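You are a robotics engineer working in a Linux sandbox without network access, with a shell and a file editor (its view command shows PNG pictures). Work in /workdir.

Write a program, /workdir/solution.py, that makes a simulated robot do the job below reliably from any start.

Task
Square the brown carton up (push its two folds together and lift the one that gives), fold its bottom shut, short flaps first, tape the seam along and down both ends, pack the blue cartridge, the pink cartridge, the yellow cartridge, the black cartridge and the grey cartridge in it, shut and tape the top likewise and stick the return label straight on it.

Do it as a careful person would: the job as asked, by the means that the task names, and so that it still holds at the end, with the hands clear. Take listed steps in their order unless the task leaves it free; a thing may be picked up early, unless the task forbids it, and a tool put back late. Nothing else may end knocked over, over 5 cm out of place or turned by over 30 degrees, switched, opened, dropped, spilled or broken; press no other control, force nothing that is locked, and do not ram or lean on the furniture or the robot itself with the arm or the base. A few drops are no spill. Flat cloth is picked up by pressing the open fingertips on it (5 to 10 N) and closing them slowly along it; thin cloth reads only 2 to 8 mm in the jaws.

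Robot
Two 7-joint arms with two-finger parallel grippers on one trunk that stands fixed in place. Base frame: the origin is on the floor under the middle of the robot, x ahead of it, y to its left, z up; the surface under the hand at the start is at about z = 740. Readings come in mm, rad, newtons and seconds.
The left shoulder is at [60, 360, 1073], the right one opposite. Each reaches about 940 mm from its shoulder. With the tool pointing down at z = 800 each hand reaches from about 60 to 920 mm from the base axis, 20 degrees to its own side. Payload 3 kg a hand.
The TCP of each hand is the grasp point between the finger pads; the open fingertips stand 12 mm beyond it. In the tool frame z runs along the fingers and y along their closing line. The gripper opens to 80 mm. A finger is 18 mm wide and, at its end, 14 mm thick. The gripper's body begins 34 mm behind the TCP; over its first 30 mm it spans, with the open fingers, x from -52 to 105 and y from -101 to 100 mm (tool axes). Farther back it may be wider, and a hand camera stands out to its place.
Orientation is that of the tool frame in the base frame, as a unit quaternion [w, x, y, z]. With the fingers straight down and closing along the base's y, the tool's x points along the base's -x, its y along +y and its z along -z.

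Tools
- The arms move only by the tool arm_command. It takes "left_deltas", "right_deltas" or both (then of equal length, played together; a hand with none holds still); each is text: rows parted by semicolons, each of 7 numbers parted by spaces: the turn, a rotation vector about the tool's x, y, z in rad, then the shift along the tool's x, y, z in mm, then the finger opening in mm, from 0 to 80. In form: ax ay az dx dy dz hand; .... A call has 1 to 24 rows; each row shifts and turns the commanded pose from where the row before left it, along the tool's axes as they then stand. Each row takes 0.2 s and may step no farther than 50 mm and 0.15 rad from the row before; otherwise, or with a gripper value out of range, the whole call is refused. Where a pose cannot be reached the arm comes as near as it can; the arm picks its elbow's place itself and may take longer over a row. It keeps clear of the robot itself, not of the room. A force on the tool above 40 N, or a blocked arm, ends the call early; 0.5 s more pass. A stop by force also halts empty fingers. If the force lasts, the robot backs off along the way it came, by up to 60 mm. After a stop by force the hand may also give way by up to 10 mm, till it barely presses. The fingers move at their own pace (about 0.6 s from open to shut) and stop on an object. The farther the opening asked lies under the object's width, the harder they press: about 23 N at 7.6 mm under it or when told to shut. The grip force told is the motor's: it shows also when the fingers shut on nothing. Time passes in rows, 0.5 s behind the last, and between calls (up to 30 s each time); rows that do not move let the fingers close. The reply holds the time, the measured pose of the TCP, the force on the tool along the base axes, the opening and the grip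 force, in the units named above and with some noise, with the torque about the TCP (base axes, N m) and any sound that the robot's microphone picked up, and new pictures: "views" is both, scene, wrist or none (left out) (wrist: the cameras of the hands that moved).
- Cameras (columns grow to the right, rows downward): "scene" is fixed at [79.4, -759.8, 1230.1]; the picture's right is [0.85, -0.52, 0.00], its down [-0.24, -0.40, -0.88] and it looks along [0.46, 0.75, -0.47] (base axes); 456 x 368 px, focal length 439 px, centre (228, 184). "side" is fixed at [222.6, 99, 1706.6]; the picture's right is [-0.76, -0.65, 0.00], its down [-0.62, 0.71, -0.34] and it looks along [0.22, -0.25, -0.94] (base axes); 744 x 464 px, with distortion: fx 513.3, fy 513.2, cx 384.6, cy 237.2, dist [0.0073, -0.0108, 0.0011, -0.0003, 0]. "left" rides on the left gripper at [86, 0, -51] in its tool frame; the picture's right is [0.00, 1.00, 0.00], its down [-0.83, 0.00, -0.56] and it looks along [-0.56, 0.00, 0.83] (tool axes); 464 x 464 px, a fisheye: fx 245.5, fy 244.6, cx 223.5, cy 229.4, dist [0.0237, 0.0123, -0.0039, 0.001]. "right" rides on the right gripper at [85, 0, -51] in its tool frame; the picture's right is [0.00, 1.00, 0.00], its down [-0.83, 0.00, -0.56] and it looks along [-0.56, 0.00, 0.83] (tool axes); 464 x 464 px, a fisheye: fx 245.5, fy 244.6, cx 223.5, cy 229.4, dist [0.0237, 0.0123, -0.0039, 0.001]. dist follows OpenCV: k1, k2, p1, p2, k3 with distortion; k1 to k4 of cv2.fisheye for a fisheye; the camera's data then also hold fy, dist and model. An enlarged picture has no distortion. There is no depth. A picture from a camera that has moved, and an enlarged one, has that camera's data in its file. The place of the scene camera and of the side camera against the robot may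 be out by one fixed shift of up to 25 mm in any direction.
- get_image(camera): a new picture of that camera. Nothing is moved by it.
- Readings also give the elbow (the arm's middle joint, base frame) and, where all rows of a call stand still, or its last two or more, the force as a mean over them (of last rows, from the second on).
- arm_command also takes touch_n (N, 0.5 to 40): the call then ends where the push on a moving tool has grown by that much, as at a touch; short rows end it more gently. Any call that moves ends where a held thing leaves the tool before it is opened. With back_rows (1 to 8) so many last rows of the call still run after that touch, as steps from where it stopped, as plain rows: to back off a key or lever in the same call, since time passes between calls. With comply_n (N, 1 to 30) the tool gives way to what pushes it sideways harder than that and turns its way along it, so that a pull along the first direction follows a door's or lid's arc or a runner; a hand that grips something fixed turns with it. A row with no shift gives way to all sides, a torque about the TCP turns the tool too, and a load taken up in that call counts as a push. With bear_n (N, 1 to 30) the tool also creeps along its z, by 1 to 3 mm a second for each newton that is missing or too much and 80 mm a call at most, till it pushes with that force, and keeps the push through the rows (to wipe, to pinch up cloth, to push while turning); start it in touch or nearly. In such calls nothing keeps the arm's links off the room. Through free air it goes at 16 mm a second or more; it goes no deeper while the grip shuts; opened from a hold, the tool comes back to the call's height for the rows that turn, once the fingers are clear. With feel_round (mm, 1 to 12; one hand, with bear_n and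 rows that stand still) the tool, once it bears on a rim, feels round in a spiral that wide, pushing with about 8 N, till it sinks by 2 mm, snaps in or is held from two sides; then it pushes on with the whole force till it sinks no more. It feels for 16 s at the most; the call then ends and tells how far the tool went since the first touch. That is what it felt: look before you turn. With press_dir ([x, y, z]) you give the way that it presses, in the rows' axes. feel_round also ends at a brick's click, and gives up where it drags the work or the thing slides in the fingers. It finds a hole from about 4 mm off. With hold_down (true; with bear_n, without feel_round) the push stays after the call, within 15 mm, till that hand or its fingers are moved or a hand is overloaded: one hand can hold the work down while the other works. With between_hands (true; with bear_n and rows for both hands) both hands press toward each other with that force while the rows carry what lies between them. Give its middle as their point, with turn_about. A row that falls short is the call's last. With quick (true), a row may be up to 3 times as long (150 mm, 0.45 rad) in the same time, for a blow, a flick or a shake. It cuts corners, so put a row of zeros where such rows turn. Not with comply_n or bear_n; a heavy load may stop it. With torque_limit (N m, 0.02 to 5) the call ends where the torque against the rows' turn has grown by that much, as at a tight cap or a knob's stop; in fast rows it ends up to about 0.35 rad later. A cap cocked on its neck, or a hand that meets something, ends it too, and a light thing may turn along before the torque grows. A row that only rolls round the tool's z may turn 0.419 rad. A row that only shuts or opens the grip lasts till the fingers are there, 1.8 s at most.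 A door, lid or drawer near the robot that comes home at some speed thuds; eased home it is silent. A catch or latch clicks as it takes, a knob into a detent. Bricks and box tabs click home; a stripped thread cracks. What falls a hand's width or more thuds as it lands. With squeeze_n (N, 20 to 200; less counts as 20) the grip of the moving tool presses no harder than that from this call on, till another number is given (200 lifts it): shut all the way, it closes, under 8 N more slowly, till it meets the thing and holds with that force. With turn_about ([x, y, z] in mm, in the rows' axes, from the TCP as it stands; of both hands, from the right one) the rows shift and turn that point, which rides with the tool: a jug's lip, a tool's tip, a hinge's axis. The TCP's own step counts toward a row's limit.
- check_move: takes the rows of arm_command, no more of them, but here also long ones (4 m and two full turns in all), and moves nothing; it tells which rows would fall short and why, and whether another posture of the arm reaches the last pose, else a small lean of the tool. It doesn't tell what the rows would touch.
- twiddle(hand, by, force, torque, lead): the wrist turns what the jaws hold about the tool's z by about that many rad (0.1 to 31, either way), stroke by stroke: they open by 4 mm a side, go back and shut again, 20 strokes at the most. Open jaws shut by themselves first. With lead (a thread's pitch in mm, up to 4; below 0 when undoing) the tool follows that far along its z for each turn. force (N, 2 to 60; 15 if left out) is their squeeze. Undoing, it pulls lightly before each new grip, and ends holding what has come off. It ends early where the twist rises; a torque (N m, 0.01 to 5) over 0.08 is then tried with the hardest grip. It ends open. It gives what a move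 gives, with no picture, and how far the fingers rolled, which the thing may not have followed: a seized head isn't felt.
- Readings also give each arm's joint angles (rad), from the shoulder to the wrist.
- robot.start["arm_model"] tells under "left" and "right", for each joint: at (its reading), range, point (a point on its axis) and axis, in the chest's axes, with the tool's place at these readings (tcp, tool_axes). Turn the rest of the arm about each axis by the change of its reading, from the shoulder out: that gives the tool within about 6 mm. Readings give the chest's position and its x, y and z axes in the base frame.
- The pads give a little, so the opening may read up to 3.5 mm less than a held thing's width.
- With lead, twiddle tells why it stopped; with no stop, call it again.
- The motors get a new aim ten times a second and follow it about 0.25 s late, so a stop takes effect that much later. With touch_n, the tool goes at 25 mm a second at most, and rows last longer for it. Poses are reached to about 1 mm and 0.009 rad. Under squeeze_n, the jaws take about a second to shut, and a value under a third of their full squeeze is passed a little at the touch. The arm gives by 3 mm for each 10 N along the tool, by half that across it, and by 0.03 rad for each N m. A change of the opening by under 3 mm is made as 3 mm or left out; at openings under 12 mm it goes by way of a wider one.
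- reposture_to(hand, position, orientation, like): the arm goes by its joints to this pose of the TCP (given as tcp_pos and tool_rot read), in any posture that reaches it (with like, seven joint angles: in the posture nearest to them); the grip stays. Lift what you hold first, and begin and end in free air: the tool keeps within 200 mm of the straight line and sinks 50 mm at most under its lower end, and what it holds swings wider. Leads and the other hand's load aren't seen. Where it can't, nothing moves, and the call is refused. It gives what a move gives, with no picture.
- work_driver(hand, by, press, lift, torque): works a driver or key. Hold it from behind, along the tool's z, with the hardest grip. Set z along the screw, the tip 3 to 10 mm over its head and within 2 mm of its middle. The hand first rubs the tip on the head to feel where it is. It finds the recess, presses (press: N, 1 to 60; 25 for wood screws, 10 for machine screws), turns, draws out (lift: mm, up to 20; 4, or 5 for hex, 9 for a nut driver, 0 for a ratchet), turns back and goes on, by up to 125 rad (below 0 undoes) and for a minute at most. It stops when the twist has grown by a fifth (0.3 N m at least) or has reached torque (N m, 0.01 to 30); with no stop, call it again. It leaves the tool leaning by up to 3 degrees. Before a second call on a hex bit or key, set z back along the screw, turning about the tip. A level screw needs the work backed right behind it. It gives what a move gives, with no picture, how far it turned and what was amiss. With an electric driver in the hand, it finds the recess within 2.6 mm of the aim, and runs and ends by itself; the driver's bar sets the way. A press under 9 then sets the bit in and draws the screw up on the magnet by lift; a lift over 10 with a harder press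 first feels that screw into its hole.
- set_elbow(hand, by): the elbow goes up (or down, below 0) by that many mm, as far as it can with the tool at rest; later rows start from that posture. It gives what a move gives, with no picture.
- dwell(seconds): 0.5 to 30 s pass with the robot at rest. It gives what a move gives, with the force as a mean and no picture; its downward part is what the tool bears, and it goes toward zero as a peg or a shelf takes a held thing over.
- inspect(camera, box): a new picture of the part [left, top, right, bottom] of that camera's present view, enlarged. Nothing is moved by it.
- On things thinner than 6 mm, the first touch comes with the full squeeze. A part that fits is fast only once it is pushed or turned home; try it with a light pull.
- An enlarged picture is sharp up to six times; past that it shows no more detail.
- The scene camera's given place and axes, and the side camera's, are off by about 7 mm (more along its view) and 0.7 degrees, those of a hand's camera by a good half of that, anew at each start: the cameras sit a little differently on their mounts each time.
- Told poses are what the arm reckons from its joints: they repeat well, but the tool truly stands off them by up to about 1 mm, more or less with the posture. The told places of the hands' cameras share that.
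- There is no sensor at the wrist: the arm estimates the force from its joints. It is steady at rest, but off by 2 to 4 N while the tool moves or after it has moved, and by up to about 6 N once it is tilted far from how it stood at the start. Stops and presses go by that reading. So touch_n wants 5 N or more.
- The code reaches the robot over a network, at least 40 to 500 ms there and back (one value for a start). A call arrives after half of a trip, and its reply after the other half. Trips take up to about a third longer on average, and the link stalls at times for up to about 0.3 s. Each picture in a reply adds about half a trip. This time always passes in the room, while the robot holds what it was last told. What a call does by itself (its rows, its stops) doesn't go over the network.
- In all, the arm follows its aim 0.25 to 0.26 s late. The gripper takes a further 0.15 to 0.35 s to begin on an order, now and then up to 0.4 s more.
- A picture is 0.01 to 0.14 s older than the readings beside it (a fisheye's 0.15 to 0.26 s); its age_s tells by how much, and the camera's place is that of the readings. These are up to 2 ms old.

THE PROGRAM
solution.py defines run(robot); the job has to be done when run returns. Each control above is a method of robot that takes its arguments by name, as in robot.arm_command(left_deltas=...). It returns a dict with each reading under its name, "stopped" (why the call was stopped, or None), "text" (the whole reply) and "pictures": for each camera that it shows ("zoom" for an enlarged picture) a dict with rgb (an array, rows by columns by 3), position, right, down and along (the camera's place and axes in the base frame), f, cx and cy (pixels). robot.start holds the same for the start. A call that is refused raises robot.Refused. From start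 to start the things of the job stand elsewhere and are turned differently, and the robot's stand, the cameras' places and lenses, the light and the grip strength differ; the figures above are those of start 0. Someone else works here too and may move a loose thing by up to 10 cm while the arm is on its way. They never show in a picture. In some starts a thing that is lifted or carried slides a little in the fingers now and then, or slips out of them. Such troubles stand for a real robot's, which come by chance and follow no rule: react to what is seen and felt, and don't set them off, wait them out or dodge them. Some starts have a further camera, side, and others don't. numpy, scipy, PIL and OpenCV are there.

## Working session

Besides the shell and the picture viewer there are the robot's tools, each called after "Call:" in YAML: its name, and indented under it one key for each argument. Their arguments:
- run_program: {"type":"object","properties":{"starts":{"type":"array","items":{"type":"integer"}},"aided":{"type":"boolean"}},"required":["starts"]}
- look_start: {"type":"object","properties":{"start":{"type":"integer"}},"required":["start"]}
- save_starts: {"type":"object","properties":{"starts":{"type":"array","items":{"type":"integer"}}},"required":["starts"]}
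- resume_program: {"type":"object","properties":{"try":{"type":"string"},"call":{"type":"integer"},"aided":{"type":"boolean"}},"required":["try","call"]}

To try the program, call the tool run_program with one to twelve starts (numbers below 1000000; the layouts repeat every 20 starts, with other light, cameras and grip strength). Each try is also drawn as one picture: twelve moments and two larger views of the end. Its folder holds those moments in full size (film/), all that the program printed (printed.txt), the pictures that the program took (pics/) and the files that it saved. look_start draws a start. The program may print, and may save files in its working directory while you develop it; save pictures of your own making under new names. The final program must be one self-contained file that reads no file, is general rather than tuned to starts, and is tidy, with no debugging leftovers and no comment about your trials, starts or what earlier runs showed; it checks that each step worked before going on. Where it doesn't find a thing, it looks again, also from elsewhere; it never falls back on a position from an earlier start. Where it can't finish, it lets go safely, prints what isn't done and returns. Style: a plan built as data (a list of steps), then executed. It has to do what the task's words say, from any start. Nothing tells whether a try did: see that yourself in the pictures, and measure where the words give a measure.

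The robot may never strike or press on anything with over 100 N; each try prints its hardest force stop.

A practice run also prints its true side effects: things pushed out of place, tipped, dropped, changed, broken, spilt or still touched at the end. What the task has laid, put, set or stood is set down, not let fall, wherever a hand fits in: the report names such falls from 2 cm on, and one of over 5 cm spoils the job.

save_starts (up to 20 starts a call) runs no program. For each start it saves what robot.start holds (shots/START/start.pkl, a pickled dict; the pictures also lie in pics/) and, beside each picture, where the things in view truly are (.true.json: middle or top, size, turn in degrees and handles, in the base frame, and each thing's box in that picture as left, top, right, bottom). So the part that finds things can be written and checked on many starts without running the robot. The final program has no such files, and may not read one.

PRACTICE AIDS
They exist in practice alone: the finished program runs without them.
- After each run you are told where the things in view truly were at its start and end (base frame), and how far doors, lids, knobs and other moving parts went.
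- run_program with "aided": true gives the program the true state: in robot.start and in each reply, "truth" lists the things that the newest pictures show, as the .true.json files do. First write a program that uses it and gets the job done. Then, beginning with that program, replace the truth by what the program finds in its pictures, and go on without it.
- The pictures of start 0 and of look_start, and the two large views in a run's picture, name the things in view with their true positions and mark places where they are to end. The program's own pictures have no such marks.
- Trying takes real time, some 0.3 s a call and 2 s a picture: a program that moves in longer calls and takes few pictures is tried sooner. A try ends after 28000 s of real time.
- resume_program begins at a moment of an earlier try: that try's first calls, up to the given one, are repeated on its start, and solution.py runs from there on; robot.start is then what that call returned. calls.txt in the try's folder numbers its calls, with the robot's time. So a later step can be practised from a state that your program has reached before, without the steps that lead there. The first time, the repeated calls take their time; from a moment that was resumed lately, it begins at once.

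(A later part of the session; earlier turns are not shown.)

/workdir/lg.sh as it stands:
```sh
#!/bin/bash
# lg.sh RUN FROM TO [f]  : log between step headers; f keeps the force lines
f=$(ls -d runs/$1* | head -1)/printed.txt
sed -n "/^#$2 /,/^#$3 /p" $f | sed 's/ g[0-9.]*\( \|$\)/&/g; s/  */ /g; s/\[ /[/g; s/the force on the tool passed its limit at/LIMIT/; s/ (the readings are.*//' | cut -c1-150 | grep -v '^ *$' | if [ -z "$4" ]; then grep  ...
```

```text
truly, at the start (base frame, mm): brown carton middle [520.0, -194.0, 742.0], turned -80.0 degrees; blue cartridge middle [448.0, 23.0, 764.0], turned -93.0 degrees; brown carton inside top [476.0, -202.0, 818.0], turned -80.0 degrees; pink cartridge middle [504.0, 18.0, 764.0], turned -98.0 degrees; yellow cartridge middle [559.0, 14.0, 764.0], turned -94.0 degrees; black cartridge middle [615.0, 9.0, 764.0], turned -92.0 degrees; grey cartridge middle [671.0, 4.0, 764.0], turned -97.0 degrees; return label middle [558.0, 213.0, 815.0], turned -114.0 degrees; brown carton front bottom flap middle [432.0, -209.0, 742.0], turned to 0.0 degrees (shut 90.0, open 0.0); brown carton left bottom flap middle [430.0, -174.0, 748.0], turned to 0.0 degrees (shut 90.0, open 0.0); brown carton back bottom flap middle [458.0, -357.0, 751.0], turned to 0.0 degrees (shut 90.0, open 0.0); brown carton left wall middle [514.0, -160.0, 748.0], turned to 2.0 degrees (shut 90.0, open 0.0); brown carton back wall middle [545.0, -342.0, 751.0], turned to 178.0 degrees (shut 90.0, open 0.0); label feeder middle [588.0, 200.0, 777.0], turned -114.0 degrees; brown carton right bottom flap middle [468.0, -391.0, 744.0], turned to -0.0 degrees (shut 90.0, open 0.0); brown carton right wall middle [551.0, -377.0, 744.0], turned to 2.0 degrees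 (shut 90.0, open 0.0)
truly, at the end (base frame, mm): brown carton middle [554.0, -312.0, 792.0], turned -109.0 degrees; blue cartridge middle [427.0, -266.0, 766.0], turned 71.0 degrees; brown carton inside top [482.0, -287.0, 748.0], turned -109.0 degrees; pink cartridge middle [538.0, -311.0, 767.0], turned 71.0 degrees; yellow cartridge middle [515.0, -301.0, 767.0], turned 71.0 degrees; black cartridge middle [492.0, -294.0, 767.0], turned 71.0 degrees; grey cartridge middle [470.0, -279.0, 766.0], turned 74.0 degrees; return label middle [442.0, -266.0, 845.0], turned 161.0 degrees; green tape gun middle [561.0, -567.0, 769.0], turned -5.0 degrees; label feeder middle [588.0, 200.0, 777.0], turned -114.0 degrees; brown carton right top flap middle [455.0, -359.0, 839.0], turned to 90.2 degrees (shut 90.0, open 0.0); brown carton right wall middle [444.0, -396.0, 792.0], turned to 87.5 degrees (shut 90.0, open 0.0); green two-by-four brick middle [651.0, 600.0, 752.0], turned 91.0 degrees; brown carton front top flap middle [518.0, -300.0, 843.0], turned to 90.1 degrees (shut 90.0, open 0.0); brown carton back top flap middle [443.0, -280.0, 843.0], turned to 90.2 degrees (shut 90.0, open 0.0); blue two-by-two brick middle [711.0, 583.0, 752.0], turned -92.0 degrees
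truly, parts that move: brown carton front bottom flap turns from 90 (shut) to 0 (open) degrees: 0 at the start, 0 to 90.3 on the way, 90 at the end; brown carton left bottom flap turns from 90 (shut) to 0 (open) degrees: 0 at the start, 0 to 148.6 on the way, 89.7 at the end; brown carton back bottom flap turns from 90 (shut) to 0 (open) degrees: 0 at the start, -1.9 to 90.3 on the way, 90 at the end; brown carton left wall turns from 90 (shut) to 0 (open) degrees: 2 at the start, 2 to 135 on the way, 87.5 at the end; brown carton back wall turns from 90 (shut) to 0 (open) degrees: 178 at the start, 45 to 178 on the way, 92.5 at the end; brown carton right bottom flap turns from 90 (shut) to 0 (open) degrees: -0 at the start, -0 to 150.4 on the way, 89.7 at the end; brown carton right wall turns from 90 (shut) to 0 (open) degrees: 2 at the start, 2 to 135 on the way, 87.5 at the end; brown carton left top flap turns from 90 (shut) to 0 (open) degrees: 0 at the start, 0 to 147.2 on the way, 89.9 at the end
g9.9  
   591 r [ 458 -217  865] F[-1  1 -1] g9.9  
   592 r [ 458 -217  868] F[-1  0 -1] g40.0  
   593 r [ 437 -279  862] F[0 0 0] g40.0  
   594 r [ 430 -300  865] F[-1  1 -2] g40.0  
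   595 r [ 430 -301 1071] F[-1  1 -1] g40.0  
   596 r [ 475 -275 1070] F[2 1 0] g40.0 RP 
   597 r [ 473 -275  993] F[0 0 0] g80.0  
    598 label (442 -265 -109) err -1.2 0.1 0.3
#26 finish @598 t1317
   599 r [ 474 -275 1070] F[ 0  0 -3] g80.0  
   600 r [ 400 -650 1090] F[2 0 0] g80.0 RP 
LEFT 0
                                                                                                                                                                                                                                                                                                                                                                                                                                                                                                                                                                                                                                                                                                                                                                                                                                                                                                                                                                                                                                                                                                                                                                                                                                                                                                                                                                                                                                                                                                                                                                                                                                                                                                                                                                                                                                                                                                                                                                                                                                                                                
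END t1321
```

```bash
cd /workdir; ./lg.sh 097_start44 11 12 f | head -50; ./lg.sh 097_start45 24 25 f | head -40
```

```text
#11 flip @232 t516
 233 l [517 -91 1070] F[-1 0 -1] g79.7 RP 
 234 r [442 -370 1070] F[-2 -1 0] g79.9 RP 
 235 l [517 -91 860] F[0 0 -1] g59.7 r [442 -370 860] F[-1 -1 0] g59.8 
 236 l [513 -106 861] F[-2 12 0] g60.4 r [448 -355 861] F[-2 -14 -1] g60.5 
 237 l [513 -108 935] F[2 10 1] g60.2 r [448 -351 933] F[-2 -13 -3] g60.4 
 238 l [515 -107 916] F[5 7 1] g60.2 r [447 -351 915] F[-6 -11 -1] g60.4 
 239 l [516 -106 824] F[4 8 0] g60.0 r [446 -353 824] F[-6 -10 -1] g60.2 
 240 l [516 -105 802] F[4 10 6] g59.7 r [447 -353 800] F[-5 -11 3] g60.2 
 241 l [520 -84 825] F[0 -1 -1] g59.7 r [440 -376 824] F[-1 -1 -1] g59.8 
 242 l [519 -83 1070] F[0 0 -2] g59.7 r [440 -377 1070] F[-1 -2 0] g59.8 
 243 l [517 -92 1199] F[0 0 0] g59.7 RP 
 244 r [443 -369 1199] F[0 -1 -1] g59.8 RP 
 245 l [517 -92 1200] F[0 -1 0] g79.7 r [443 -369 1199] F[0 -1 -1] g79.9 
 247 carton 0.76 (479 -230 -107) s92 L92 90 S96 101 err 0.7 0.0 0.1 | wall 88 ? ? ? ?
FAILED 247 [('flip', 1644), ('require', 49)]
Could not turn the carton over: the carton does not stand on its bottom
 248 l [480 400 1090] F[1 -1 2] g79.7 RP 
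 249 r [400 -650 1090] F[-1 -1 -1] g79.9 RP 
#11 flip @249 t559
 250 l [516 -91 1199] F[0 -1 1] g79.7 RP 
 251 r [442 -369 1200] F[-1 -1 -2] g79.9 RP 
 252 l [516 -91 1199] F[0 -1 -1] g79.7 r [442 -369 1200] F[-1 -1 -2] g79.9 
 254 carton 0.75 (479 -230 -107) s93 L99 90 S96 101 err 0.6 0.1 0.2 | wall 88 ? ? ? ?
 255 l [520 -91 1070] F[0 -2 0] g79.7 RP 
 256 r [437 -370 1070] F[-2 -2 1] g79.9 RP 
 257 l [521 -91 861] F[0 0 0] g59.7 r [437 -368 861] F[-1 -1 0] g59.8 
 258 l [517 -108 861] F[4 5 0] g60.2 r [442 -350 861] F[-4 -7 0] g60.4 
 259 l [517 -109 934] F[4 9 -3] g60.2 r [445 -350 934] F[-4 -9 0] g60.2 
 260 l [516 -108 915] F[2 8 0] g60.2 r [448 -352 916] F[0 -10 0] g60.4 
 261 l [515 -106 823] F[0 9 -1] g60.2 r [447 -354 824] F[-2 -11 -1] g60.4 
 262 l [516 -108 800] F[3 6 2] g59.8 r [447 -352 800] F[-2 -9 0] g60.2 
 263 l [522 -85 825] F[0 -1 -1] g59.7 r [440 -376 824] F[-2 0 0] g59.8 
 264 l [523 -84 1070] F[1 0 -2] g59.7 r [440 -376 1071] F[-1 0 0] g59.8 
 265 l [517 -92 1199] F[0 0 0] g59.7 RP 
 266 r [443 -370 1199] F[-1 0 0] g59.8 RP 
 267 l [517 -92 1199] F[1 0 0] g79.7 r [443 -370 1199] F[-1 -1 0] g79.9 
 269 carton 0.70 (481 -229 -103) s88 L99 86 S96 101 err -0.7 -0.5 -0.1 | wall 88 90 90 90 90
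FAILED 269 [('flip', 1644), ('require', 49)]
Could not turn the carton over: the carton does not stand on its bottom
 270 l [480 400 1090] F[2 -2 0] g79.7 RP 
 271 r [400 -650 1090] F[0 -1 1] g79.9 RP 
#11 flip @271 t608
 272 l [518 -90 1200] F[2 2 0] g79.7 RP 
 273 r [444 -368 1199] F[-1 -1 -1] g79.9 RP 
 274 l [518 -91 1200] F[0 2 2] g79.7 r [444 -368 1199] F[-1 -1 -1] g79.9 
 276 carton 0.70 (481 -229 -103) s88 L99 86 S96 101 err -0.7 -0.6 -0.1 | wall 88 90 90 90 90
 277 l [514 -88 1070] F[-1 -2 -1] g79.7 RP 
 278 r [448 -371 1070] F[-1 -1 0] g79.9 RP 
 279 l [513 -88 861] F[1 -2 -1] g59.7 r [448 -371 860] F[-1 -1 0] g59.8 
#24 lay_label @572 t1227
 572 label NOT FOUND ([452.0, 93.0, 815.0])
 573 r [351 -548 1070] F[0 0 -2] g79.9 
 574 r [400 -650 1090] F[0 0 0] g79.9 RP 
 575 l [518 -181 1070] F[-1 2 -2] g79.9 
 576 l [421 103 1070] F[-1 0 1] g79.9 RP 
 577 l [421 103 965] F[0 0 0] g79.9 
 578 label (455 93 -11) err 2.6 0.3 0.0
 579 l [420 103 1000] F[0 0 0] g79.9 
 580 l [391 105 1000] F[1 0 -1] g79.9 RP 
 581 l [391 106 840] F[0 0 0] g40.1 
 582 l [409 101 818] F[0 0 -2] g40.1 
 583 l [412 101 826] F[-2 1 1] g14.3 
 584 l [416 100 840] F[7 1 12] g1.4/27 
 585 l [439 96 926] F[0 0 -2] g0.3/26 
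 586 l [439 96 1001] F[0 -1 0] g0.3/27 
 refused 586 reposture_to left [407. -320. 1000.] it found no way there; nothing moved
 refused 586 reposture_to left [407. -320. 1000.] it found no way there; nothing moved
 refused 586 reposture_to left [407. -240. 1000.] it found no way there; nothing moved
 refused 586 reposture_to left [407. -240. 1000.] it found no way there; nothing moved
 refused 586 reposture_to left [407. -160. 1000.] it found no way there; nothing moved
 refused 586 reposture_to left [407. -160. 1000.] it found no way there; nothing moved
FAILED 586 [('lay_label', 1761), ('approach', 383)]
Could not lay the label on the carton: there is no way for the left hand
 587 l [439 96 1000] F[-1 0 0] g14.3 
 588 l [440 96 1043] F[-2 -1 0] g14.3 
 589 l [439 97 1048] F[-2 -2 -1] g14.3 
 590 l [577 220 1069] F[0 -1 -1] g14.3 RP 
 591 l [480 400 1090] F[0 1 -1] g14.3 RP 
#24 lay_label @591 t1268
 592 l [480 -200 1194] F[0 0 -2] g14.3 RP 
 593 r [398 -504 1200] F[-1 -1 -1] g79.9 RP 
 594 l [480 -200 1194] F[0 0 0] g79.9 r [398 -504 1200] F[-1 -1 0] g79.9 
 596 carton 0.67 (435 -365 -115) s92 L91 89 S90 90 err -0.2 -0.1 -0.5 | wall 89 90 90 90 90
 596 label NOT FOUND ([518.0, -223.0, 1143.0])
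 597 r [400 -651 1090] F[-1 0 0] g79.9 RP 
 598 l [421 103 1071] F[0 0 0] g79.9 RP 
 599 l [420 103 965] F[-2 0 0] g79.9 
 600 label NOT FOUND ([440.0, 140.0, 913.0])
 601 l [420 103 1070] F[-1 0 0] g79.9 
```

```bash
cd /workdir && ./lg.sh 097_start34 17 19  | head -30; sed -n '/^class Carton/,/^def match_gun/p' src/c_eyes.py
```

```text
#17 pack @414 t913
 422 grey [686. 38. 765.] tilt 1 err [-0.2 0.7 1.1]
 444 carton 0.54 (482 -257 -111) s92 L-93 -56 S1 2 err 0.9 1.0 -0.4 | wall 88 -78 -92 0 -0
 444 contents grey 20 blu(-6 -59) pin(0 62) yel(1 37) bla(2 13) gre(-8 -12)
#18 fold_short @444 t972
 456 carton 0.44 (482 -257 -112) s92 L-94 -56 S88 88 err 0.6 0.5 -0.8 | wall 88 -78 -92 88 90
 461 carton 0.50 (482 -256 -112) s92 L-95 -71 S98 88 err 0.1 0.5 -0.9 | wall 88 -78 -92 88 90
 466 carton 0.44 (481 -257 -112) s92 L-94 -56 S88 88 err 0.5 0.2 -0.7 | wall 88 -78 -92 88 90
 471 carton 0.40 (478 -255 -113) s94 L-103 -62 S56 78 err 0.3 -3.3 -2.0 | wall 88 -78 -92 88 90
 476 carton 0.43 (482 -257 -112) s92 L-93 -53 S88 88 err 0.7 1.0 -0.8 | wall 88 -78 -92 88 90
 481 carton 0.38 (482 -258 -111) s93 L-92 -72 S64 54 no back wall
FAILED 481 [('fold_short', 1409), ('look', 1231)]
Could not fold the short top flaps: the carton is not to be seen as it should be
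#18 fold_short @483 t1040
 488 carton 0.44 (482 -257 -112) s92 L-94 -57 S88 88 err 0.5 0.4 -0.7 | wall 88 -78 -92 88 90
 493 carton 0.50 (482 -256 -112) s92 L-95 -71 S99 88 err 0.2 0.4 -0.8 | wall 88 -78 -92 88 90
 498 carton 0.44 (482 -257 -112) s92 L-94 -56 S88 88 err 0.7 0.7 -0.8 | wall 88 -78 -92 88 90
 503 carton 0.40 (478 -255 -113) s94 L-104 -62 S63 95 err 0.2 -3.8 -2.3 | wall 88 -78 -92 88 90
 508 carton 0.44 (482 -257 -112) s92 L-94 -55 S88 88 err 0.6 0.7 -0.8 | wall 88 -78 -92 88 90
 513 carton 0.39 (482 -257 -111) s93 L-92 -72 S50 68 no back wall
FAILED 513 [('fold_short', 1401), ('slide_to', 1437)]
Could not fold the short top flaps: the carton is not to be seen as it should be
#18 fold_short @515 t1083
 520 carton 0.44 (482 -257 -112) s92 L-94 -57 S88 88 err 0.6 0.4 -0.8 | wall 88 -78 -92 88 90
 525 carton 0.52 (482 -256 -112) s93 L-94 -73 S100 88 err 0.1 0.8 -0.9 | wall 88 -78 -92 88 90
 530 carton 0.44 (482 -257 -112) s92 L-93 -56 S88 88 err 0.5 0.8 -0.8 | wall 88 -78 -92 88 90
 535 carton 0.41 (479 -255 -113) s94 L-102 -60 S55 93 err 0.4 -3.0 -1.9 | wall 88 -78 -92 88 90
 540 carton 0.44 (482 -257 -112) s92 L-94 -56 S88 88 err 0.6 0.5 -0.8 | wall 88 -78 -92 88 90
 545 carton 0.38 (482 -257 -111) s92 L-92 -71 S46 71 no back wall
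FAILED 545 [('fold_short', 1401), ('slide_to', 1437)]
class Carton(namedtuple('Carton', 'place rim shear near right far left')):
    """The carton with the angle between its walls and the inward angles of its upper flaps.

    It stands with the creases of those flaps at the height rim, or, with no rim, lies with its front wall at place.
    """

    @property
    def middle(self):
        return self.place if self.rim else self.place.shifted(WIDTH / 2 * cos(self.shear))

    def centred(self, middle):
        return self._replace(place=middle if self.rim else middle.shifted(-WIDTH / 2 * cos(self.shear)))

    def with_flaps(self, short=None, long=None):
        ends = {} if short is None else {'left': short, 'right': short}
        sides = {} if long is None else {'near': long, 'far': long}
        return self._replace(**ends, **sides)

    def numbers(self):
        return [*self.place, *self[2:7 if self.rim else 3]]

    def with_numbers(self, numbers):
        return Carton(Place(*numbers[:3]), self.rim, *numbers[3:], *self[len(numbers) - 1:])

    def shape(self):
        u = self.place.u
        across, up = (self.place.w, Z) if self.rim else (Z, self.place.w)
        slant = WIDTH * (u * cos(self.shear) + across * sin(self.shear))
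        corner = self.place.at(z=self.rim - DEPTH / 2) - slant / 2 if self.rim else self.place.at(z=TABLE + CARD)
        corner = corner - u * LENGTH / 2
        solids = [solid(np.r_[corner[:2], TABLE], u * LENGTH, slant, Z)] if self.rim else []     # the shade within
        lower = 90 if self.rim == RIM_UPRIGHT else 0
        for edge, upper, drop in zip((u * LENGTH, slant, -u * LENGTH, -slant), self[3:], (0, SHORT_DROP) * 2):
            along = unit(edge)
            inward = across * (along @ u) - u * (along @ across)
            solids.append(solid(corner - up * (DEPTH / 2 - drop), edge, -inward * CARD, up * (DEPTH - 2 * drop)))
            for end, angle in ((up, upper), (-up, lower)):
                solids.append(solid(corner + end * (DEPTH / 2 - drop) + along * 4, edge - along * 8,
                                    FLAP * (end * cos(angle) + inward * sin(angle)),
                                    CARD * (end * sin(angle) - inward * cos(angle))))
            corner = corner + edge
        return solids


def gun_shape(gun):
    hub = [gun.at(122 + 36.3 * cos(angle), 26.5 + 36.3 * sin(angle), TABLE + 54) for angle in range(0, 360, 15)]
    return [standing(gun.shifted(-1.3, -0.4), 128, 21, TABLE + 18, TABLE + 43).corners(), np.array(hub)]


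def overturned_gun_shape(gun):
    hub = [gun.at(122 + 36.3 * cos(angle), -27 - 36.3 * sin(angle), TABLE + 54) for angle in range(25, 160, 10)]
    return [standing(gun.shifted(-8), 108, 21, TABLE + 10, TABLE + 36).corners(), np.array(hub)]


def feeder_block(feeder):
    return standing(feeder, 120, 118, TABLE, LABEL_HEIGHT - 3)


def cartridge_shape(place):
    return [standing(place, *CARTRIDGE[:2], TABLE, TABLE + CARTRIDGE[2]).corners()]


def cartridge_marks():
    """Points on a cartridge's edges as (point, direction, normal, normal), and on its paint as (point, normal)."""
    edges, paint = [], []
    for (along, out, aside), s, t in itertools.product(itertools.permutations((X, Y, Z)), (-1, 1), (-1, 1)):
        for share in (-0.36, -0.12, 0.12, 0.36):
            spot, normal = along * share + (out * s + aside * t) / 2, out * s
            if out.argmax() < aside.argmax():
                edges.append((spot * CARTRIDGE, along * CARTRIDGE, normal, aside * t))
            if out is Y:
                edges.append((STICKER[0] + spot * STICKER[1], along * STICKER[1] * 0.6, normal, normal))
            if normal[2] > 0 and abs(share) < 0.2:
                edges.append((CHIP[0] + spot * CHIP[1], along * 40, normal, normal))
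            if abs(share) < 0.2:
                paint.append(((spot + along * share) * CARTRIDGE - 3 * aside * t, normal * (along @ CARTRIDGE)))
    return (np.float32(marks).transpose(1, 0, 2) for marks in (edges, paint))


EDGES, PAINT = cartridge_marks()
RESTING = np.eye(3), turn(X, 90), turn(Y, 90)
FLIPS = np.array([np.eye(3)] * 9 + [turn(axis, 180) for axis in (X, Y, Z)])
POLISHING = (3.5, 42, 24, 6), (2, 20, 30, 8), (1, 8, 40, 10), (0.6, 5, 60, 8)    # blur, poses kept, tries, rounds


class Sketch(Chart):
    """A chart that also holds the edges, as complex numbers that turn twice as fast as the edges do."""

    def __init__(self, view, colour, place, half):
        super().__init__(view, colour, place, TABLE + 30, half, 1)
        light = cv2.GaussianBlur(np.log(self.rgb + 0.15), None, 0.8)
        edges = -((np.gradient(light, axis=0) + 1j * np.gradient(light, axis=1)) ** 2).mean(-1)
        contrast = np.sqrt(np.abs(edges)) + 1e-6
        edges *= self.clear / contrast / (contrast + 0.03)
        layers = np.float32(np.dstack([edges.real, edges.imag, self.mask, self.clear]))
        self.layers = {blur: cv2.GaussianBlur(layers, None, blur) for blur, *_ in POLISHING}

    def cast(self, points):
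        rays = points - np.float32(self.p)
        origin = np.float32(self.p - self.corner)
        return origin[:2] - rays[..., :2] * (origin[2] / rays[..., 2:])

    def read(self, spots, blur):
        return np.moveaxis(cv2.remap(self.layers[blur], spots[..., ::-1].copy(), None, cv2.INTER_LINEAR), -1, 0)

    def support(self, p, R, blur):
        """For a stack of cartridge poses: the edges found, the edges in sight, the paint found, the paint in sight."""
        p, back, eye = p[:, None], R.transpose(0, 2, 1), (np.float32(self.p) - p[:, None]) @ R
        points = p + EDGES[0] @ back
        spots = self.cast(points)
        along = (self.cast(points + 0.01 * EDGES[1] @ back) - spots).view(np.complex64)[..., 0]
        length = np.abs(along) * (np.maximum(*(((eye - EDGES[0]) * normal).sum(-1) for normal in EDGES[2:])) > 10)
        real, imaginary, _, clear = self.read(spots, blur)
        edge = ((real + 1j * imaginary) * (np.conj(along) / (np.abs(along) + 1e-9)) ** 2).real
        area = np.maximum(((eye - PAINT[0]) * PAINT[1]).sum(-1), 0) / 6000
        paint = self.read(self.cast(p + PAINT[0] @ back), blur)[2:]
        return np.array([edge * length, clear * length]).sum(-1), (paint * area).sum(-1)


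# ------------------------------------------------------------------ finding the things

def match_carton(views, guesses, spot):
    """How well the best of the guessed states of the carton can be made to fit the views, and that fit."""
    results = []
    for guess in guesses:
        level = guess.rim - 30 if guess.rim else TABLE + 8 + WIDTH / 2 * sin(guess.shear)
        coarse, fine = ([Chart(view, brown, spot, level, 340, mm) for view in views] for mm in (5, 2))
        carton = guess.centred(search(coarse, lambda middle: guess.centred(middle).shape(),
                                      spot, guess.place.yaw + np.arange(-48, 49, 8)))
        spread = [50, 50, 20] + [6] * (len(carton.numbers()) - 3)
        for charts, blurs in ((coarse, (15, 7)), (fine, (3, 1.5))):
            carton = carton.with_numbers(fit(charts, lambda numbers: guess.with_numbers(numbers).shape(),
                                             carton.numbers(), spread, blurs))
        results.append((np.mean([chart.agreement(carton.shape()) for chart in fine]), carton))
    return max(results, key=lambda result: result[0])


def rough_place(views, colour, shape, centre, z, reach, yaws):
    return search([Chart(view, colour, centre, z, reach, 4) for view in views], shape, centre, yaws)


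def match_gun(views, spot, shape):
```

```bash
cd /workdir && sed -n 1,175p src/c_eyes.py
```

```text
# ------------------------------------------------------------------ pictures

OPEN_TIPS = np.array([[3.8, -42.9, 0.0], [3.8, 42.9, 0.0]])    # their middles in the tool frame


class View:
    """A picture of a hand's fisheye camera, with the camera's mounting error and colour cast taken out."""

    def __init__(self, picture, opening=80, mount=np.zeros(6), white=np.ones(3)):
        self.picture, self.opening = picture, opening
        self.rgb = picture['rgb'].astype(np.float32) / np.float32(white)
        self.focal = np.array([picture['f'], picture.get('fy', picture['f'])])
        self.centre = np.array([picture['cx'], picture['cy']])
        self.told = np.column_stack([picture['right'], picture['down'], picture['along']])
        self.remount(mount)

    def remount(self, mount):
        self.p = self.picture['position'] + self.told @ mount[:3]
        self.R = self.told @ Rotation.from_rotvec(np.radians(mount[3:])).as_matrix()

    def bent(self, angle):
        return angle * np.polyval([*self.picture['dist'][::-1], 1], angle ** 2)

    def pixels(self, points):
        local = (points - self.p) @ self.R
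        radius = np.linalg.norm(local[..., :2], axis=-1, keepdims=True) + 1e-9
        return self.centre + self.focal * local[..., :2] / radius * self.bent(np.arctan2(radius, local[..., 2:]))

    def directions(self, pixels):
        """Lines of sight in the camera's own axes."""
        offset = (pixels - self.centre) / self.focal
        radius = np.linalg.norm(offset, axis=1, keepdims=True) + 1e-9
        angles = np.linspace(0, 1.5, 300)
        angle = np.interp(radius, self.bent(angles), angles)
        return np.c_[offset / radius * np.sin(angle), np.cos(angle)]

    def clear(self, pixels):
        """Which pixels show the room, not the rim of the lens or the fingers."""
        across, down = np.moveaxis((pixels - self.centre) / self.focal, -1, 0)
        inside = (pixels > 1).all(-1) & (pixels < np.array(self.rgb.shape[1::-1]) - 2).all(-1)
        between = (np.abs(across) < self.opening / 200 - 0.14) & (down < 0.55)
        return inside & (np.hypot(across, down) < 1.04) & (between | (down < 0.25))

    def sample(self, points):
        pixels = self.pixels(points).astype(np.float32)
        return cv2.remap(self.rgb, pixels, None, cv2.INTER_LINEAR), self.clear(pixels)

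    def features(self):
        grey = cv2.resize(cv2.cvtColor(self.picture['rgb'], cv2.COLOR_RGB2GRAY), None, fx=2, fy=2,
                          interpolation=cv2.INTER_CUBIC)
        points, descriptors = cv2.SIFT_create(1500, contrastThreshold=0.02).detectAndCompute(grey, None)
        pixels = np.array([point.pt for point in points]) / 2 - 0.375
        keep = self.clear(pixels)
        return self.directions(pixels[keep]), descriptors[keep]


def soft(value, low, high):
    return np.clip((value - low) / (high - low), 0, 1)


def fingertips(views):
    """Lines of sight to the two open fingertips, which are black in all views of their hand."""
    light = np.max([view.rgb.mean(-1) / np.percentile(view.rgb.mean(-1), 90) for view in views], 0)
    pixels = np.indices(light.shape)[::-1].reshape(2, -1).T
    across, down = ((pixels - views[0].centre) / views[0].focal).T
    weights = [soft(light.ravel(), 0.55, 0.4) * (np.hypot(across - side, down - 0.39) < 0.2) for side in (-0.44, 0.44)]
    return views[0].directions(np.array([weight @ pixels / weight.sum() for weight in weights]))


def find_mounts(views, poses):
    """How each hand's camera really sits: lines of sight to the same spot have to meet.

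    The views of each hand end with one that was taken in the given pose of that hand.
    """
    features = [(view, *view.features()) for hand in HANDS for view in views[hand]]
    pairs = []
    for (first, rays, looks), (second, other_rays, other_looks) in itertools.combinations(features, 2):
        matches = cv2.BFMatcher().knnMatch(looks, other_looks, k=2)
        a, b = np.array([(m.queryIdx, m.trainIdx) for m, n in matches if m.distance < 0.75 * n.distance]
                        + [(0, 0)]).T
        pairs.append((first, second, rays[a], other_rays[b]))
    tips = {hand: fingertips(views[hand]) for hand in HANDS}

    def misses(mounts):
        for hand, mount in zip(HANDS, mounts.reshape(2, 6)):
            for view in views[hand]:
                view.remount(mount)
        errors = []
        for first, second, a, b in pairs:
            base, a, b = unit(second.p - first.p), a @ first.R.T, b @ second.R.T
            errors.append(np.cross(a, b) @ base / np.sqrt(2.01 - (a @ base) ** 2 - (b @ base) ** 2))
        return np.degrees(np.concatenate(errors))

    def errors(mounts):
        spots = misses(mounts)[good] / noise
        own = [np.cross(views[hand][-1].R @ ray, poses[hand].point(tip) - views[hand][-1].p) / 0.18
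               for hand in HANDS for ray, tip in zip(tips[hand], OPEN_TIPS)]
        return np.r_[spots / np.sqrt(1 + np.abs(spots)), np.ravel(own), mounts / spread]

    spread, mounts = np.tile([3, 3, 5, 0.35, 0.35, 0.35], 2), np.zeros(12)
    for noise in (0.5, 0.2, 0.1, 0.08):
        good = np.abs(misses(mounts)) < 4 * noise
        mounts = least_squares(errors, mounts, x_scale=spread).x
    return dict(zip(HANDS, mounts.reshape(2, 6)))


def shares(rgb):
    return np.moveaxis(rgb / (rgb.sum(-1, keepdims=True) + 0.02), -1, 0)


def hue(rgb):
    """Runs from 0 for red to 1 for yellow."""
    r, g, b = shares(rgb)
    return (g - b) / np.maximum(r - b, 0.01)


def brown(rgb):
    r, _, b = shares(rgb)
    return soft(r - b, 0.04, 0.19) * soft(np.abs(hue(rgb) - 0.56), 0.25, 0.15)


def green(rgb):
    r, g, b = shares(rgb)
    return soft(g - r, 0.02, 0.11) * soft(g - b, -0.01, 0.01)


def navy(rgb):
    r, _, b = shares(rgb)
    return soft(b - r, 0.02, 0.06) * soft(rgb.mean(-1), 0.55, 0.35)


def neutral(rgb):
    return soft(np.ptp(rgb, axis=-1) / (rgb.sum(-1) + 0.15), 0.12, 0.07)


def blue(rgb):
    r, _, b = shares(rgb)
    return soft(b - r, 0.15, 0.3)


def pink(rgb):
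    r, g, b = shares(rgb)
    return soft(r - g, 0.1, 0.25) * soft(b - g, 0, 0.05)


def yellow(rgb):
    _, g, b = shares(rgb)
    return soft(g - b, 0.15, 0.25) * soft(hue(rgb), 0.62, 0.72)


def black(rgb):
    return neutral(rgb) * soft(rgb.mean(-1), 0.45, 0.25)


def grey(rgb):
    return neutral(rgb) * soft(rgb.mean(-1), 0.15, 0.35) * soft(rgb.mean(-1), 0.95, 0.8)


def drab(rgb):
    """Much less brown than most of the picture, as black and grey look within the carton."""
    r, _, b = shares(rgb)
    return soft((r - b) / np.median(r - b), 0.7, 0.55) * (1 - blue(rgb) - pink(rgb))


INKS = {'blue': blue, 'pink': pink, 'yellow': yellow, 'black': black, 'grey': grey}


def white_of(view):
    """The colour of the bare table below a camera."""
    rgb, clear = view.sample(grid(Place(view.p[0] + 40, view.p[1], 0), TABLE, 180, 4))
    rgb, light = rgb[clear], rgb[clear].sum(1)
    return np.median(rgb[(light > np.percentile(light, 60)) & (np.ptp(rgb, axis=1) < 0.12 * light)], 0)


def grid(place, z, half, mm):
```

```bash
cd /workdir && sed -n '/^def match_gun/,$p' src/c_eyes.py; cat rl.py
```

```text
def match_gun(views, spot, shape):
    gun = rough_place(views, green, shape, spot, TABLE + 44, 320, range(-180, 180, 8))
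    chart = Chart(views[-1], green, gun.shifted(50), TABLE + 44, 170, 1)
    gun = Place(*fit([chart], lambda numbers: shape(Place(*numbers)), gun, [50, 50, 20]))
    return gun if min(chart.agreement([part]) for part in shape(gun)) > 0.55 else None


def gun_droop(view, hand):
    """How far the gun has turned between the fingers: its butt then nears the camera and looks wider."""
    width = 0.1
    for side in (-1, 1):
        points = np.array([[hand.point((x, side * y, -13)) for y in np.arange(0.1, 30, 0.2)] for x in (66, 70, 74)])
        rgb = view.sample(points)[0]
        r, g, _ = shares(rgb)
        handle = np.maximum(soft(g - r, 0.04, 0.12), soft(rgb[..., 0], 0.06, 0.03))     # black where it is too near
        width += np.minimum.accumulate(handle, 1).sum(1).mean() * 0.2
    return np.degrees(np.arctan(0.46 * (1 - HANDLE / width)))


def match_cartridge(views, colour, spot, reach, others):
    """The cartridge of a colour that stands, lies or leans near a spot, outside the other things, or None."""
    sketches = [Sketch(view, INKS[colour], spot, reach + 130) for view in views]

    def rate(p, R, blur):
        shape, p, R = p.shape[:-1], np.float32(p.reshape(-1, 3)), np.float32(R.reshape(-1, 3, 3))
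        edge, paint = sum(np.array(sketch.support(p, R, blur)) for sketch in sketches)
        tilt = np.degrees(np.arccos(np.minimum(1, np.abs(R[:, 2]).max(1))))
        afloat = np.abs(p[:, 2] - np.abs(R[:, 2]) @ CARTRIDGE / 2 - TABLE - 3)
        score = edge[0] / (edge[1] + 5) * (0.3 + paint[0] / (paint[1] + 2))
        score *= 1 - 0.06 * soft(tilt, 0, 8) - 0.02 * np.sqrt(np.maximum(0, afloat - 2))
        for other in others:
            score *= soft(other.distances(p), 1, 8)
        return score.reshape(shape)

    starts = []
    for rest in RESTING:
        points = grid(spot, TABLE + 5 + np.abs(rest[2]) @ CARTRIDGE / 2, reach, 6)
        turns = [turn(Z, yaw) @ rest for yaw in range(0, 180, 12)]
        scores = np.array([rate(points, np.tile(R, (points.size // 3, 1, 1)), POLISHING[0][0]) for R in turns])
        best = np.float32(scores.max(0))
        peaks = sorted(zip(*np.nonzero(best == cv2.dilate(best, np.ones((3, 3))))), key=lambda peak: -best[peak])
        starts += [(points[peak], turns[scores.argmax(0)[peak]]) for peak in peaks[:14]]
    p, R = (np.array(part) for part in zip(*starts))
    random = np.random.default_rng(0)
    for blur, kept, tries, rounds in POLISHING:
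        best = np.argsort(-rate(p, R, blur))[:kept]
        p, R = p[best], R[best]
        for _ in range(rounds):
            shifts, swings = random.normal(size=(2, tries, len(p), 3)) * random.random((tries, len(p), 1)) * blur
            turns = Rotation.from_rotvec(swings.reshape(-1, 3) / 20).as_matrix().reshape(tries, -1, 3, 3)
            p, R = np.r_[[p], p + 1.2 * shifts], np.r_[[R], turns @ R @ random.choice(FLIPS, (tries, len(R)))]
            scores = rate(p, R, blur)
            best = scores.argmax(0), np.arange(scores.shape[1])
            p, R, score = p[best], R[best], scores[best]
    return Block(p[score.argmax()], R[score.argmax()], CARTRIDGE) if score.max() > 0.45 else None


def match_label(views, spot, z=LABEL_HEIGHT):
    for reach, mm, swings in ((120, 2, np.arange(-45, 46, 3)), (6, 0.5, np.arange(-3, 3.1, 0.5))):
        contrast, spot = max(rectangle(view, spot, reach, LABEL, z, mm, spot.yaw + swings) for view in views)
    return spot if contrast > 0.6 else None


def contents(views, box, colour):
    """How much of a colour the views show in the open carton, in square cm."""
    points = grid(box, TABLE + 35, 90, 2)[:, 12:-12]
    ink = drab if colour in ('black', 'grey') else INKS[colour]
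    return np.mean([cv2.erode(ink(view.sample(points)[0]), np.ones((3, 3))).sum() * 0.04 for view in views])


def tape_contrasts(views, box, rim):
    """How well the tape stands out from the card beside it, stretch by stretch of the seam and the end walls."""
    stretches = {'the seam at %d mm' % u: (box.at(u, 0, rim + CARD / 2), box.u, views.values())
                 for u in range(-99, 100, 18)}
    for hand, side in SIDE.items():
        for depth in (14, 32):
            spot = box.at(side * (LENGTH / 2 + CARD), 0, rim + CARD - depth)
            stretches['the %s end %d mm down' % (hand, depth)] = spot, Z, [views[hand]]
    across = np.arange(-50, 51, 2)
    strip, card = (np.abs(across) > 5) & (np.abs(across) < 19), np.abs(across) > 31
    contrasts = {}
    for name, (spot, along, seeing) in stretches.items():
        points = spot + np.linspace(-2, 2, 5)[:, None, None] * along + across[None, :, None] * box.w
        lights = [np.log(view.sample(points)[0].mean(0) + 0.05) for view in seeing]
        contrasts[name] = max(np.linalg.norm(np.median(light[strip], 0) - np.median(light[card], 0))
                              for light in lights)
    return contrasts


# ------------------------------------------------------------------ looking

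def looking(place, back, height, dip=10):
    """An open hand whose camera looks along a place's yaw from behind and above it, and dip degrees over it."""
    tilt = np.degrees(np.arctan2(back, height)) + dip - CAMERA_TILT
    return pose_with(CAMERA, place.at(-back, 0, TABLE + height), leaning(-place.u, tilt, -place.u), 80)


def from_above(hand, spot):
    """Three looks straight down from round a spot, with the hand just higher than the open carton."""
    spot = spot._replace(yaw=-SIDE[hand] * np.interp(spot.x, [400, 800], [45, 125]))
    return [looking(spot.shifted(u, w), 0, 292, 0) for u, w in ((-10, -80), (90, 0), (-10, 80))]


def surroundings(place, step):
    """Where to look for a thing that is no longer at its place."""
    return [place] + [Place(place.x + x * step, place.y + y * step, place.yaw)
                      for x, y in ((0, -1), (0, 1), (1, 0), (-1, 0))]


class Eyes:
    """Finds the things with the hands' cameras."""

    def __init__(self, robot, arms):
        self.robot, self.arms = robot, arms
        self.mounts = {hand: np.zeros(6) for hand in HANDS}
        self.whites = {hand: np.ones(3) for hand in HANDS}
        self.views = {}

    def view(self, hand):
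        picture = self.robot.get_image(camera=hand)['pictures'][hand]
        return View(picture, self.arms.width(hand), self.mounts[hand], self.whites[hand])

    def look(self, **poses):
        self.arms.bring(**{hand: [pose] for hand, pose in poses.items()})
        self.arms.move(**{hand: self.arms.within_reach(hand, pose) for hand, pose in poses.items()}, slack=60)
        return {hand: self.view(hand) for hand in poses}

    def survey(self):
        """Look over the table from four sides, and learn from that how the cameras sit and see."""
        self.mounts = {hand: np.zeros(6) for hand in HANDS}
        self.whites = {hand: np.ones(3) for hand in HANDS}
        rounds = [self.look(left=looking(Place(600, 100, yaw), back, height, 0),
                            right=looking(Place(600, -300, yaw), back, height, 0))
                  for yaw, back, height in ((50, 280, 450), (0, 280, 500), (-50, 280, 450), (0, 20, 480))]
        views = {hand: [pair[hand] for pair in rounds] for hand in HANDS}
        self.mounts = find_mounts(views, {hand: self.arms.pose(hand) for hand in HANDS})
        self.whites = {hand: white_of(views[hand][-1]) for hand in HANDS}
        return {hand: [View(view.picture, 80, self.mounts[hand], self.whites[hand]) for view in views[hand]]
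                for hand in HANDS}

    def from_side(self, hand, spot):
        """A look across a spot from the hand's own side, as steep as the arm can reach."""
        for more in range(0, 300, 30):
            pose = looking(spot._replace(yaw=90 * SIDE[hand] - 15), 230 + more, 510 - more / 3)
            if self.arms.within_reach(hand, pose) is pose:
                break
        return pose

    def carton(self, guesses):
        """The carton, seen from its left and its right, in the one of the guessed states that fits best."""
        spots = surroundings(guesses[0].middle, 120)
        for _ in range(6):
            spot = spots.pop(0)
            self.views = self.look(**{hand: self.from_side(hand, spot) for hand in HANDS})
            agreement, carton = match_carton(self.views.values(), guesses, spot)
            if agreement > 0.45 and carton.middle.distance(spot) < 45:
                return carton
            if agreement > 0.3 and carton.middle.distance(spot) >= 45:
                spots.insert(0, carton.middle)
            if not spots:
                break
        raise Trouble('the carton is not to be seen as it should be')

    def scan(self, hand, poses):
        poses = [self.arms.within_reach(hand, pose) for pose in poses]
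        self.arms.bring(**{hand: poses})
        views = []
        for pose in poses:
            self.arms.move(**{hand: pose}, slack=60)
            views.append(self.view(hand))
        return views

    def find(self, name, hand, guess, poses_for, match, near=15):
        """Hover over a thing till it is seen where it was expected; look round for it if it is gone."""
        spots = surroundings(guess, 110)
        for _ in range(8):
            require(spots, 'the %s is not to be seen' % name)
            spot = spots.pop(0)
            place = match(self.scan(hand, poses_for(spot)), spot)
            if place and place.near(spot, near, 10):
                return place
            if place:
                spots.insert(0, place)
        raise Trouble('the %s does not stay in its place' % name)
"""load a run's vision log: L=load('078_start0'); each entry (name, views, args, result, truth)"""
import os,glob,json,pickle,re
os.environ['OMP_NUM_THREADS']='1'
from PIL import Image
exec(''.join(open('/workdir/src/%s.py'%n).read()+'\n' for n in('a_base','b_arms','c_eyes','d_poses')))
z=open('/workdir/src/z_dev.py').read(); exec(z[z.index('def plain'):z.index('def snapshot')]); exec(z[z.index('def carton_error'):z.index('def spy')])
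np.set_printoptions(precision=2,suppress=True,linewidth=200)
def pic(f):
    j=json.load(open(f[:-3]+'json')); p={k:(np.array(v) if isinstance(v,list) else v) for k,v in j.items()}; p['rgb']=np.array(Image.open(f).convert('RGB')); return p
def load(run):
    d=sorted(glob.glob('/workdir/runs/'+run+'*'))[0]; LOG,M,W=pickle.load(open(d+'/log.pkl','rb'))
    calls=[l.split() for l in open(d+'/calls.txt')]; ns=[int(c[0]) for c in calls if c[0].isdigit() and c[3] in('get_image','inspect')]
    fs=sorted(glob.glob(d+'/pics/*.png'),key=lambda f:int(os.path.basename(f).split('_')[0])); fs=[f for f in fs if not os.path.basename(f).startswith('000')]
    F=dict(zip(ns[::-1],fs[::-1])); out=[]
    for name,vs,args,r,t in map(rich,LOG):
        V=[]
        for n,o in vs:
            h='left' if 'left' in os.path.basename(F[n]) else 'right'; v=View(pic(F[n]),o,M[h],W[h]); v.hand=h; v.file=F[n]; V.append(v)
        out.append((name,V,args,r,t))
    return out
def show(ims,cols=4,f='/workdir/v/m.png'):
    ims=[np.uint8(np.clip(i if i.ndim==3 else np.dstack([i]*3),0,1)*255) for i in ims]; h=max(i.shape[0] for i in ims); w=max(i.shape[1] for i in ims)
    c=np.zeros((h*-(-len(ims)//cols),w*cols,3),np.uint8)
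    for k,i in enumerate(ims): c[k//cols*h:k//cols*h+i.shape[0],k%cols*w:k%cols*w+i.shape[1]]=i
    Image.fromarray(c).save(f)
```

```bash
cd /workdir && cat > w1.sh <<'E'
#!/bin/bash
# wall-1 lines and tape result of every taping in a run
for d in runs/$1*; do echo "== $d"; sed 's/  */ /g; s/\[ /[/g' $d/printed.txt | awk '/^#(8|21) /{n=0;t=1} /^#(9|22) /{t=0} t&&/droop/{n++; if(n==2){k=4; s=$NF; next}} k>1{s=s" |"$3" "$4" "$5" "$6" "$7" "$8" "$9; k--; if(k==1) print s; next} / tape [0-9]/{print "      ->",$15,$16,$17,$18}'; done
E
chmod +x w1.sh; ./w1.sh 097
```

```text
== runs/097_start34
51.7 |[665 -192 1036] F[0 0 -3] g21.8/20 |[641 -207 1040] F[2 2 -4] g23.8/20 |[641 -207 1061] F[2 1 -6] g23.8/20
      -> 9 9 7 7
== runs/097_start38
52.0 |[576 -90 1035] F[-1 -4 -2] g21.8/39 |[564 -103 1036] F[4 4 -2] g22.0/39 |[564 -104 1057] F[3 1 -4] g22.1/38
      -> 7 7 9 9
52.6 |[575 -88 961] F[-1 -3 -2] g21.8/39 |[563 -101 962] F[5 3 -2] g22.1/39 |[563 -102 983] F[3 1 -3] g22.1/38
      -> 9 7 7 7
== runs/097_start40
53.4 |[577 -89 1035] F[-1 0 -3] g21.8/32 |[563 -103 1036] F[4 3 -4] g22.1/33 |[563 -103 1057] F[2 6 -5] g22.1/32
      -> 0 0 9 9
53.8 |[575 -88 1034] F[-1 2 -4] g21.8/32 |[562 -101 1034] F[3 7 -4] g21.8/32 |[562 -101 1056] F[1 4 -5] g22.1/32
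      -> 0 0 9 8
53.8 |[576 -89 1034] F[-1 1 -3] g21.8/32 |[562 -103 1036] F[2 4 -3] g22.1/32 |[562 -103 1057] F[0 3 -9] g22.1/32
53.4 |[573 -88 1033] F[-1 0 -4] g21.8/32 |[561 -102 1035] F[3 5 -3] g22.1/32 |[561 -102 1057] F[3 5 -6] g22.1/32
55.2 |[572 -88 1032] F[0 -1 -5] g21.8/32 |[560 -102 1033] F[3 5 -4] g22.1/32 |[560 -102 1054] F[3 5 -5] g22.1/32
      -> 7 6 9 9
54.5 |[577 -90 959] F[-2 -2 -6] g21.8/31 |[564 -104 960] F[2 4 -4] g22.1/32 |[564 -104 981] F[2 4 -7] g22.1/32
      -> 6 5 8 8
== runs/097_start41
52.9 |[596 -169 1034] F[3 1 -1] g21.8/42 |[583 -181 1035] F[7 6 -2] g21.8/42 |[582 -181 1056] F[7 5 -3] g22.1/42
      -> 9 9 9 9
53.6 |[599 -171 960] F[1 2 -1] g21.8/42 |[584 -182 961] F[7 7 -1] g21.8/42 |[585 -182 982] F[6 5 -2] g21.8/42
      -> 9 8 8 8
== runs/097_start42
52.1 |[589 -142 1035] F[1 2 -3] g22.0/32 |[576 -154 1035] F[6 9 -4] g22.3/32 |[575 -154 1056] F[5 4 -5] g22.3/32
      -> 9 9 7 7
52.0 |[591 -144 962] F[1 1 -3] g22.0/32 |[577 -156 962] F[6 8 -3] g22.3/32 |[577 -156 983] F[6 7 -7] g22.3/32
      -> 9 8 6 6
== runs/097_start43
51.8 |[805 -296 1035] F[1 -2 -5] g22.1/20 |[778 -298 1040] F[5 -1 -4] g23.5/20 |[777 -298 1061] F[3 -2 -8] g23.5/20
      -> 7 6 8 8
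53.0 |[806 -301 961] F[-1 -1 -5] g22.1/20 |[778 -303 966] F[5 -1 -7] g23.8/20 |[779 -303 987] F[3 -1 -7] g23.8/20
      -> 6 6 8 7
== runs/097_start44
52.0 |[657 -168 1034] F[-1 -1 -4] g21.9/30 |[641 -179 1036] F[4 1 -3] g22.3/30 |[641 -179 1057] F[4 2 -7] g22.4/30
      -> 9 8 8 8
== runs/097_start45
55.7 |[597 -171 1031] F[1 0 -6] g21.8/28 |[580 -186 1034] F[4 4 -6] g22.4/27 |[580 -185 1055] F[4 2 -6] g22.4/27
      -> 8 7 9 9
51.6 |[598 -172 962] F[0 0 -6] g21.8/27 |[581 -185 964] F[5 3 -6] g22.8/28 |[581 -185 985] F[4 3 -7] g23.1/27
      -> 8 8 8 8
== runs/097_start46
54.8 |[657 -182 1032] F[-2 -3 -5] g22.0/22 |[636 -197 1036] F[3 0 -6] g23.2/22 |[636 -198 1058] F[0 -1 -8] g23.2/22
      -> 9 9 8 8
54.6 |[657 -180 959] F[-1 -4 -7] g22.0/22 |[635 -195 964] F[2 -1 -6] g23.2/22 |[635 -195 985] F[1 0 -8] g23.2/22
      -> 9 8 7 7
== runs/097_start48
51.4 |[598 -169 1035] F[1 0 -4] g21.8/26 |[580 -184 1038] F[6 4 -6] g22.9/26 |[580 -184 1059] F[5 3 -6] g22.9/26
      -> 9 8 9 9
51.1 |[600 -171 962] F[0 1 -5] g21.8/26 |[582 -184 965] F[6 6 -5] g22.9/26 |[583 -184 986] F[4 4 -6] g22.9/26
      -> 8 8 9 8
== runs/097_start49
52.0 |[597 -168 1034] F[-2 3 -5] g22.0/42 |[583 -179 1035] F[4 7 -5] g22.0/42 |[582 -179 1056] F[3 6 -5] g22.0/42
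52.2 |[598 -168 1036] F[-3 3 -4] g22.0/42 |[584 -178 1036] F[4 7 -4] g22.0/42 |[584 -178 1057] F[3 6 -7] g22.0/42
      -> 10 9 9 8
52.6 |[600 -169 960] F[-4 3 -6] g22.0/42 |[586 -180 962] F[3 7 -5] g22.0/42 |[586 -181 983] F[3 6 -6] g22.0/42
      -> 9 8 7 7
== runs/097_start53
54.0 |[563 -40 1034] F[-2 -1 -2] g21.9/27 |[549 -56 1036] F[2 3 -2] g22.5/28 |[549 -57 1058] F[2 1 -3] g22.8/28
      -> 8 7 9 9
53.9 |[563 -40 960] F[-1 -2 -3] g21.9/28 |[549 -56 963] F[2 4 -4] g22.5/28 |[549 -56 984] F[2 2 -4] g22.5/28
      -> 0 0 7 7
55.3 |[562 -40 958] F[-1 -1 -3] g21.9/28 |[549 -56 961] F[3 3 -3] g22.3/28 |[549 -57 982] F[2 2 -4] g22.5/28
      -> 0 0 8 7
56.2 |[563 -40 958] F[-1 -2 -3] g21.9/29 |[549 -56 960] F[4 4 -2] g22.5/28 |[549 -57 982] F[3 2 -3] g22.5/28
      -> 9 7 7 7
```

```bash
cd /workdir && grep -n 'FAILED' -B7 -A1 runs/097_start40/printed.txt | sed 's/  */ /g; s/\[ /[/g' | cut -c1-150 | tail -22; grep -n 'FAILED' -B4 -A1 runs/097_start49/printed.txt runs/097_start38/printed.txt -h | sed 's/  */ /g; s/\[ /[/g' | cut -c1-170
```

```text
338:FAILED 346 [('check_tape', 1613), ('require', 49)]
339-Could not check the tape on the bottom: there is no tape on the left end 14 mm down, the left end 32 mm down
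--
401- 408 r [521 -181 1106] F[0 0 -3] g21.8/32 
402- 409 r [521 -180 1105] F[1 1 3] g21.8/32 
403- 410 r [522 -181 1102] F[4 1 2] g22.1/32 
404- 411 r [523 -180 1102] F[4 1 8] g22.1/32 
405- 412 r [400 -309 1105] F[1 3 23] g26.9/32 
406- 413 r [379 -332 1105] F[0 3 22] g26.9/32 
407- 414 r [351 -363 1105] F[-2 2 -1] g21.8/33 stopped in row 8 (right hand): the force on the tool passed its limit at 42 N (the readings are from af
408:FAILED 414 [('tape', 1576), ('along_and_down', 1550)]
409-Could not tape the bottom: stopped in row 8 (right hand): the force on the tool passed its limit at 42 N (the readings are from after the stop); t
--
473- 477 r [520 -181 1106] F[0 -1 -4] g21.8/32 
474- 478 r [520 -180 1104] F[0 2 3] g21.8/32 
475- 479 r [522 -180 1102] F[3 2 3] g21.8/32 
476- 480 r [521 -180 1101] F[3 2 8] g21.8/32 
477- 481 r [400 -310 1105] F[2 3 22] g26.5/32 
478- 482 r [379 -332 1105] F[1 1 23] g26.5/32 
479- 483 r [348 -368 1103] F[0 1 0] g21.8/32 stopped in row 9 (right hand): the force on the tool passed its limit at 42 N (the readings are from afte
480:FAILED 483 [('tape', 1576), ('along_and_down', 1550)]
481-Could not tape the bottom: stopped in row 9 (right hand): the force on the tool passed its limit at 42 N (the readings are from after the stop); t
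215- 224 l [472 -128 1199] F[-1 -1 1] g60.1 RP 
216- 225 r [398 -406 1200] F[0 -1 -1] g59.8 RP 
217- 226 l [472 -127 1199] F[0 0 0] g80.1 r [398 -406 1200] F[0 -1 -1] g79.9 
218- 228 carton 0.73 (436 -266 -109) s93 L54 45 S79 92 err -0.7 0.3 0.1 | wall 92 53 46 88 90
219:FAILED 228 [('check_tape', 1608), ('require', 49)]
220-Could not check the tape on the bottom: the tape does not hold the flaps
--
36- 42 l [439 -39 754] F[-2 31 10] g50.0 r [436 -426 755] F[-1 -31 0] g50.0 
37- 43 l [439 -39 754] F[-2 31 10] g50.0 r [436 -425 769] F[-1 -30 3] g50.0 
38- 44 l [438 -126 756] F[0 7 -1] g50.0 r [435 -444 878] F[-1 -5 4] g50.0 
39- 45 l [438 -160 761] F[2 3 1] g50.0 r [435 -446 892] F[-1 -2 1] g50.0 stopped in row 7 (left hand): the force on the tool passed its limit at 40 N (the readings are fr
40:FAILED 45 [('square', 1337), ('move', 296)]
41-Could not push the folds together and open the carton: stopped in row 7 (left hand): the force on the tool passed its limit at 40 N (the readings are from after the st
--
63- 67 r [436 -515 906] F[-3 -8 18] g15.8 
64- 68 l [435 -249 759] F[2 -1 -1] g50.0 
65- 69 l [435 -140 959] F[2 0 0] g50.0 
66- 70 r [436 -476 907] F[-1 0 1] g16.1 stopped in row 10 (right hand): the force on the tool passed its limit at 41 N (the readings are from after th
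67:FAILED 70 [('overfold', 1369), ('move', 296)]
68-Could not square the carton: stopped in row 10 (right hand): the force on the tool passed its limit at 41 N (the readings are from after the stop); the commanded pose 
```

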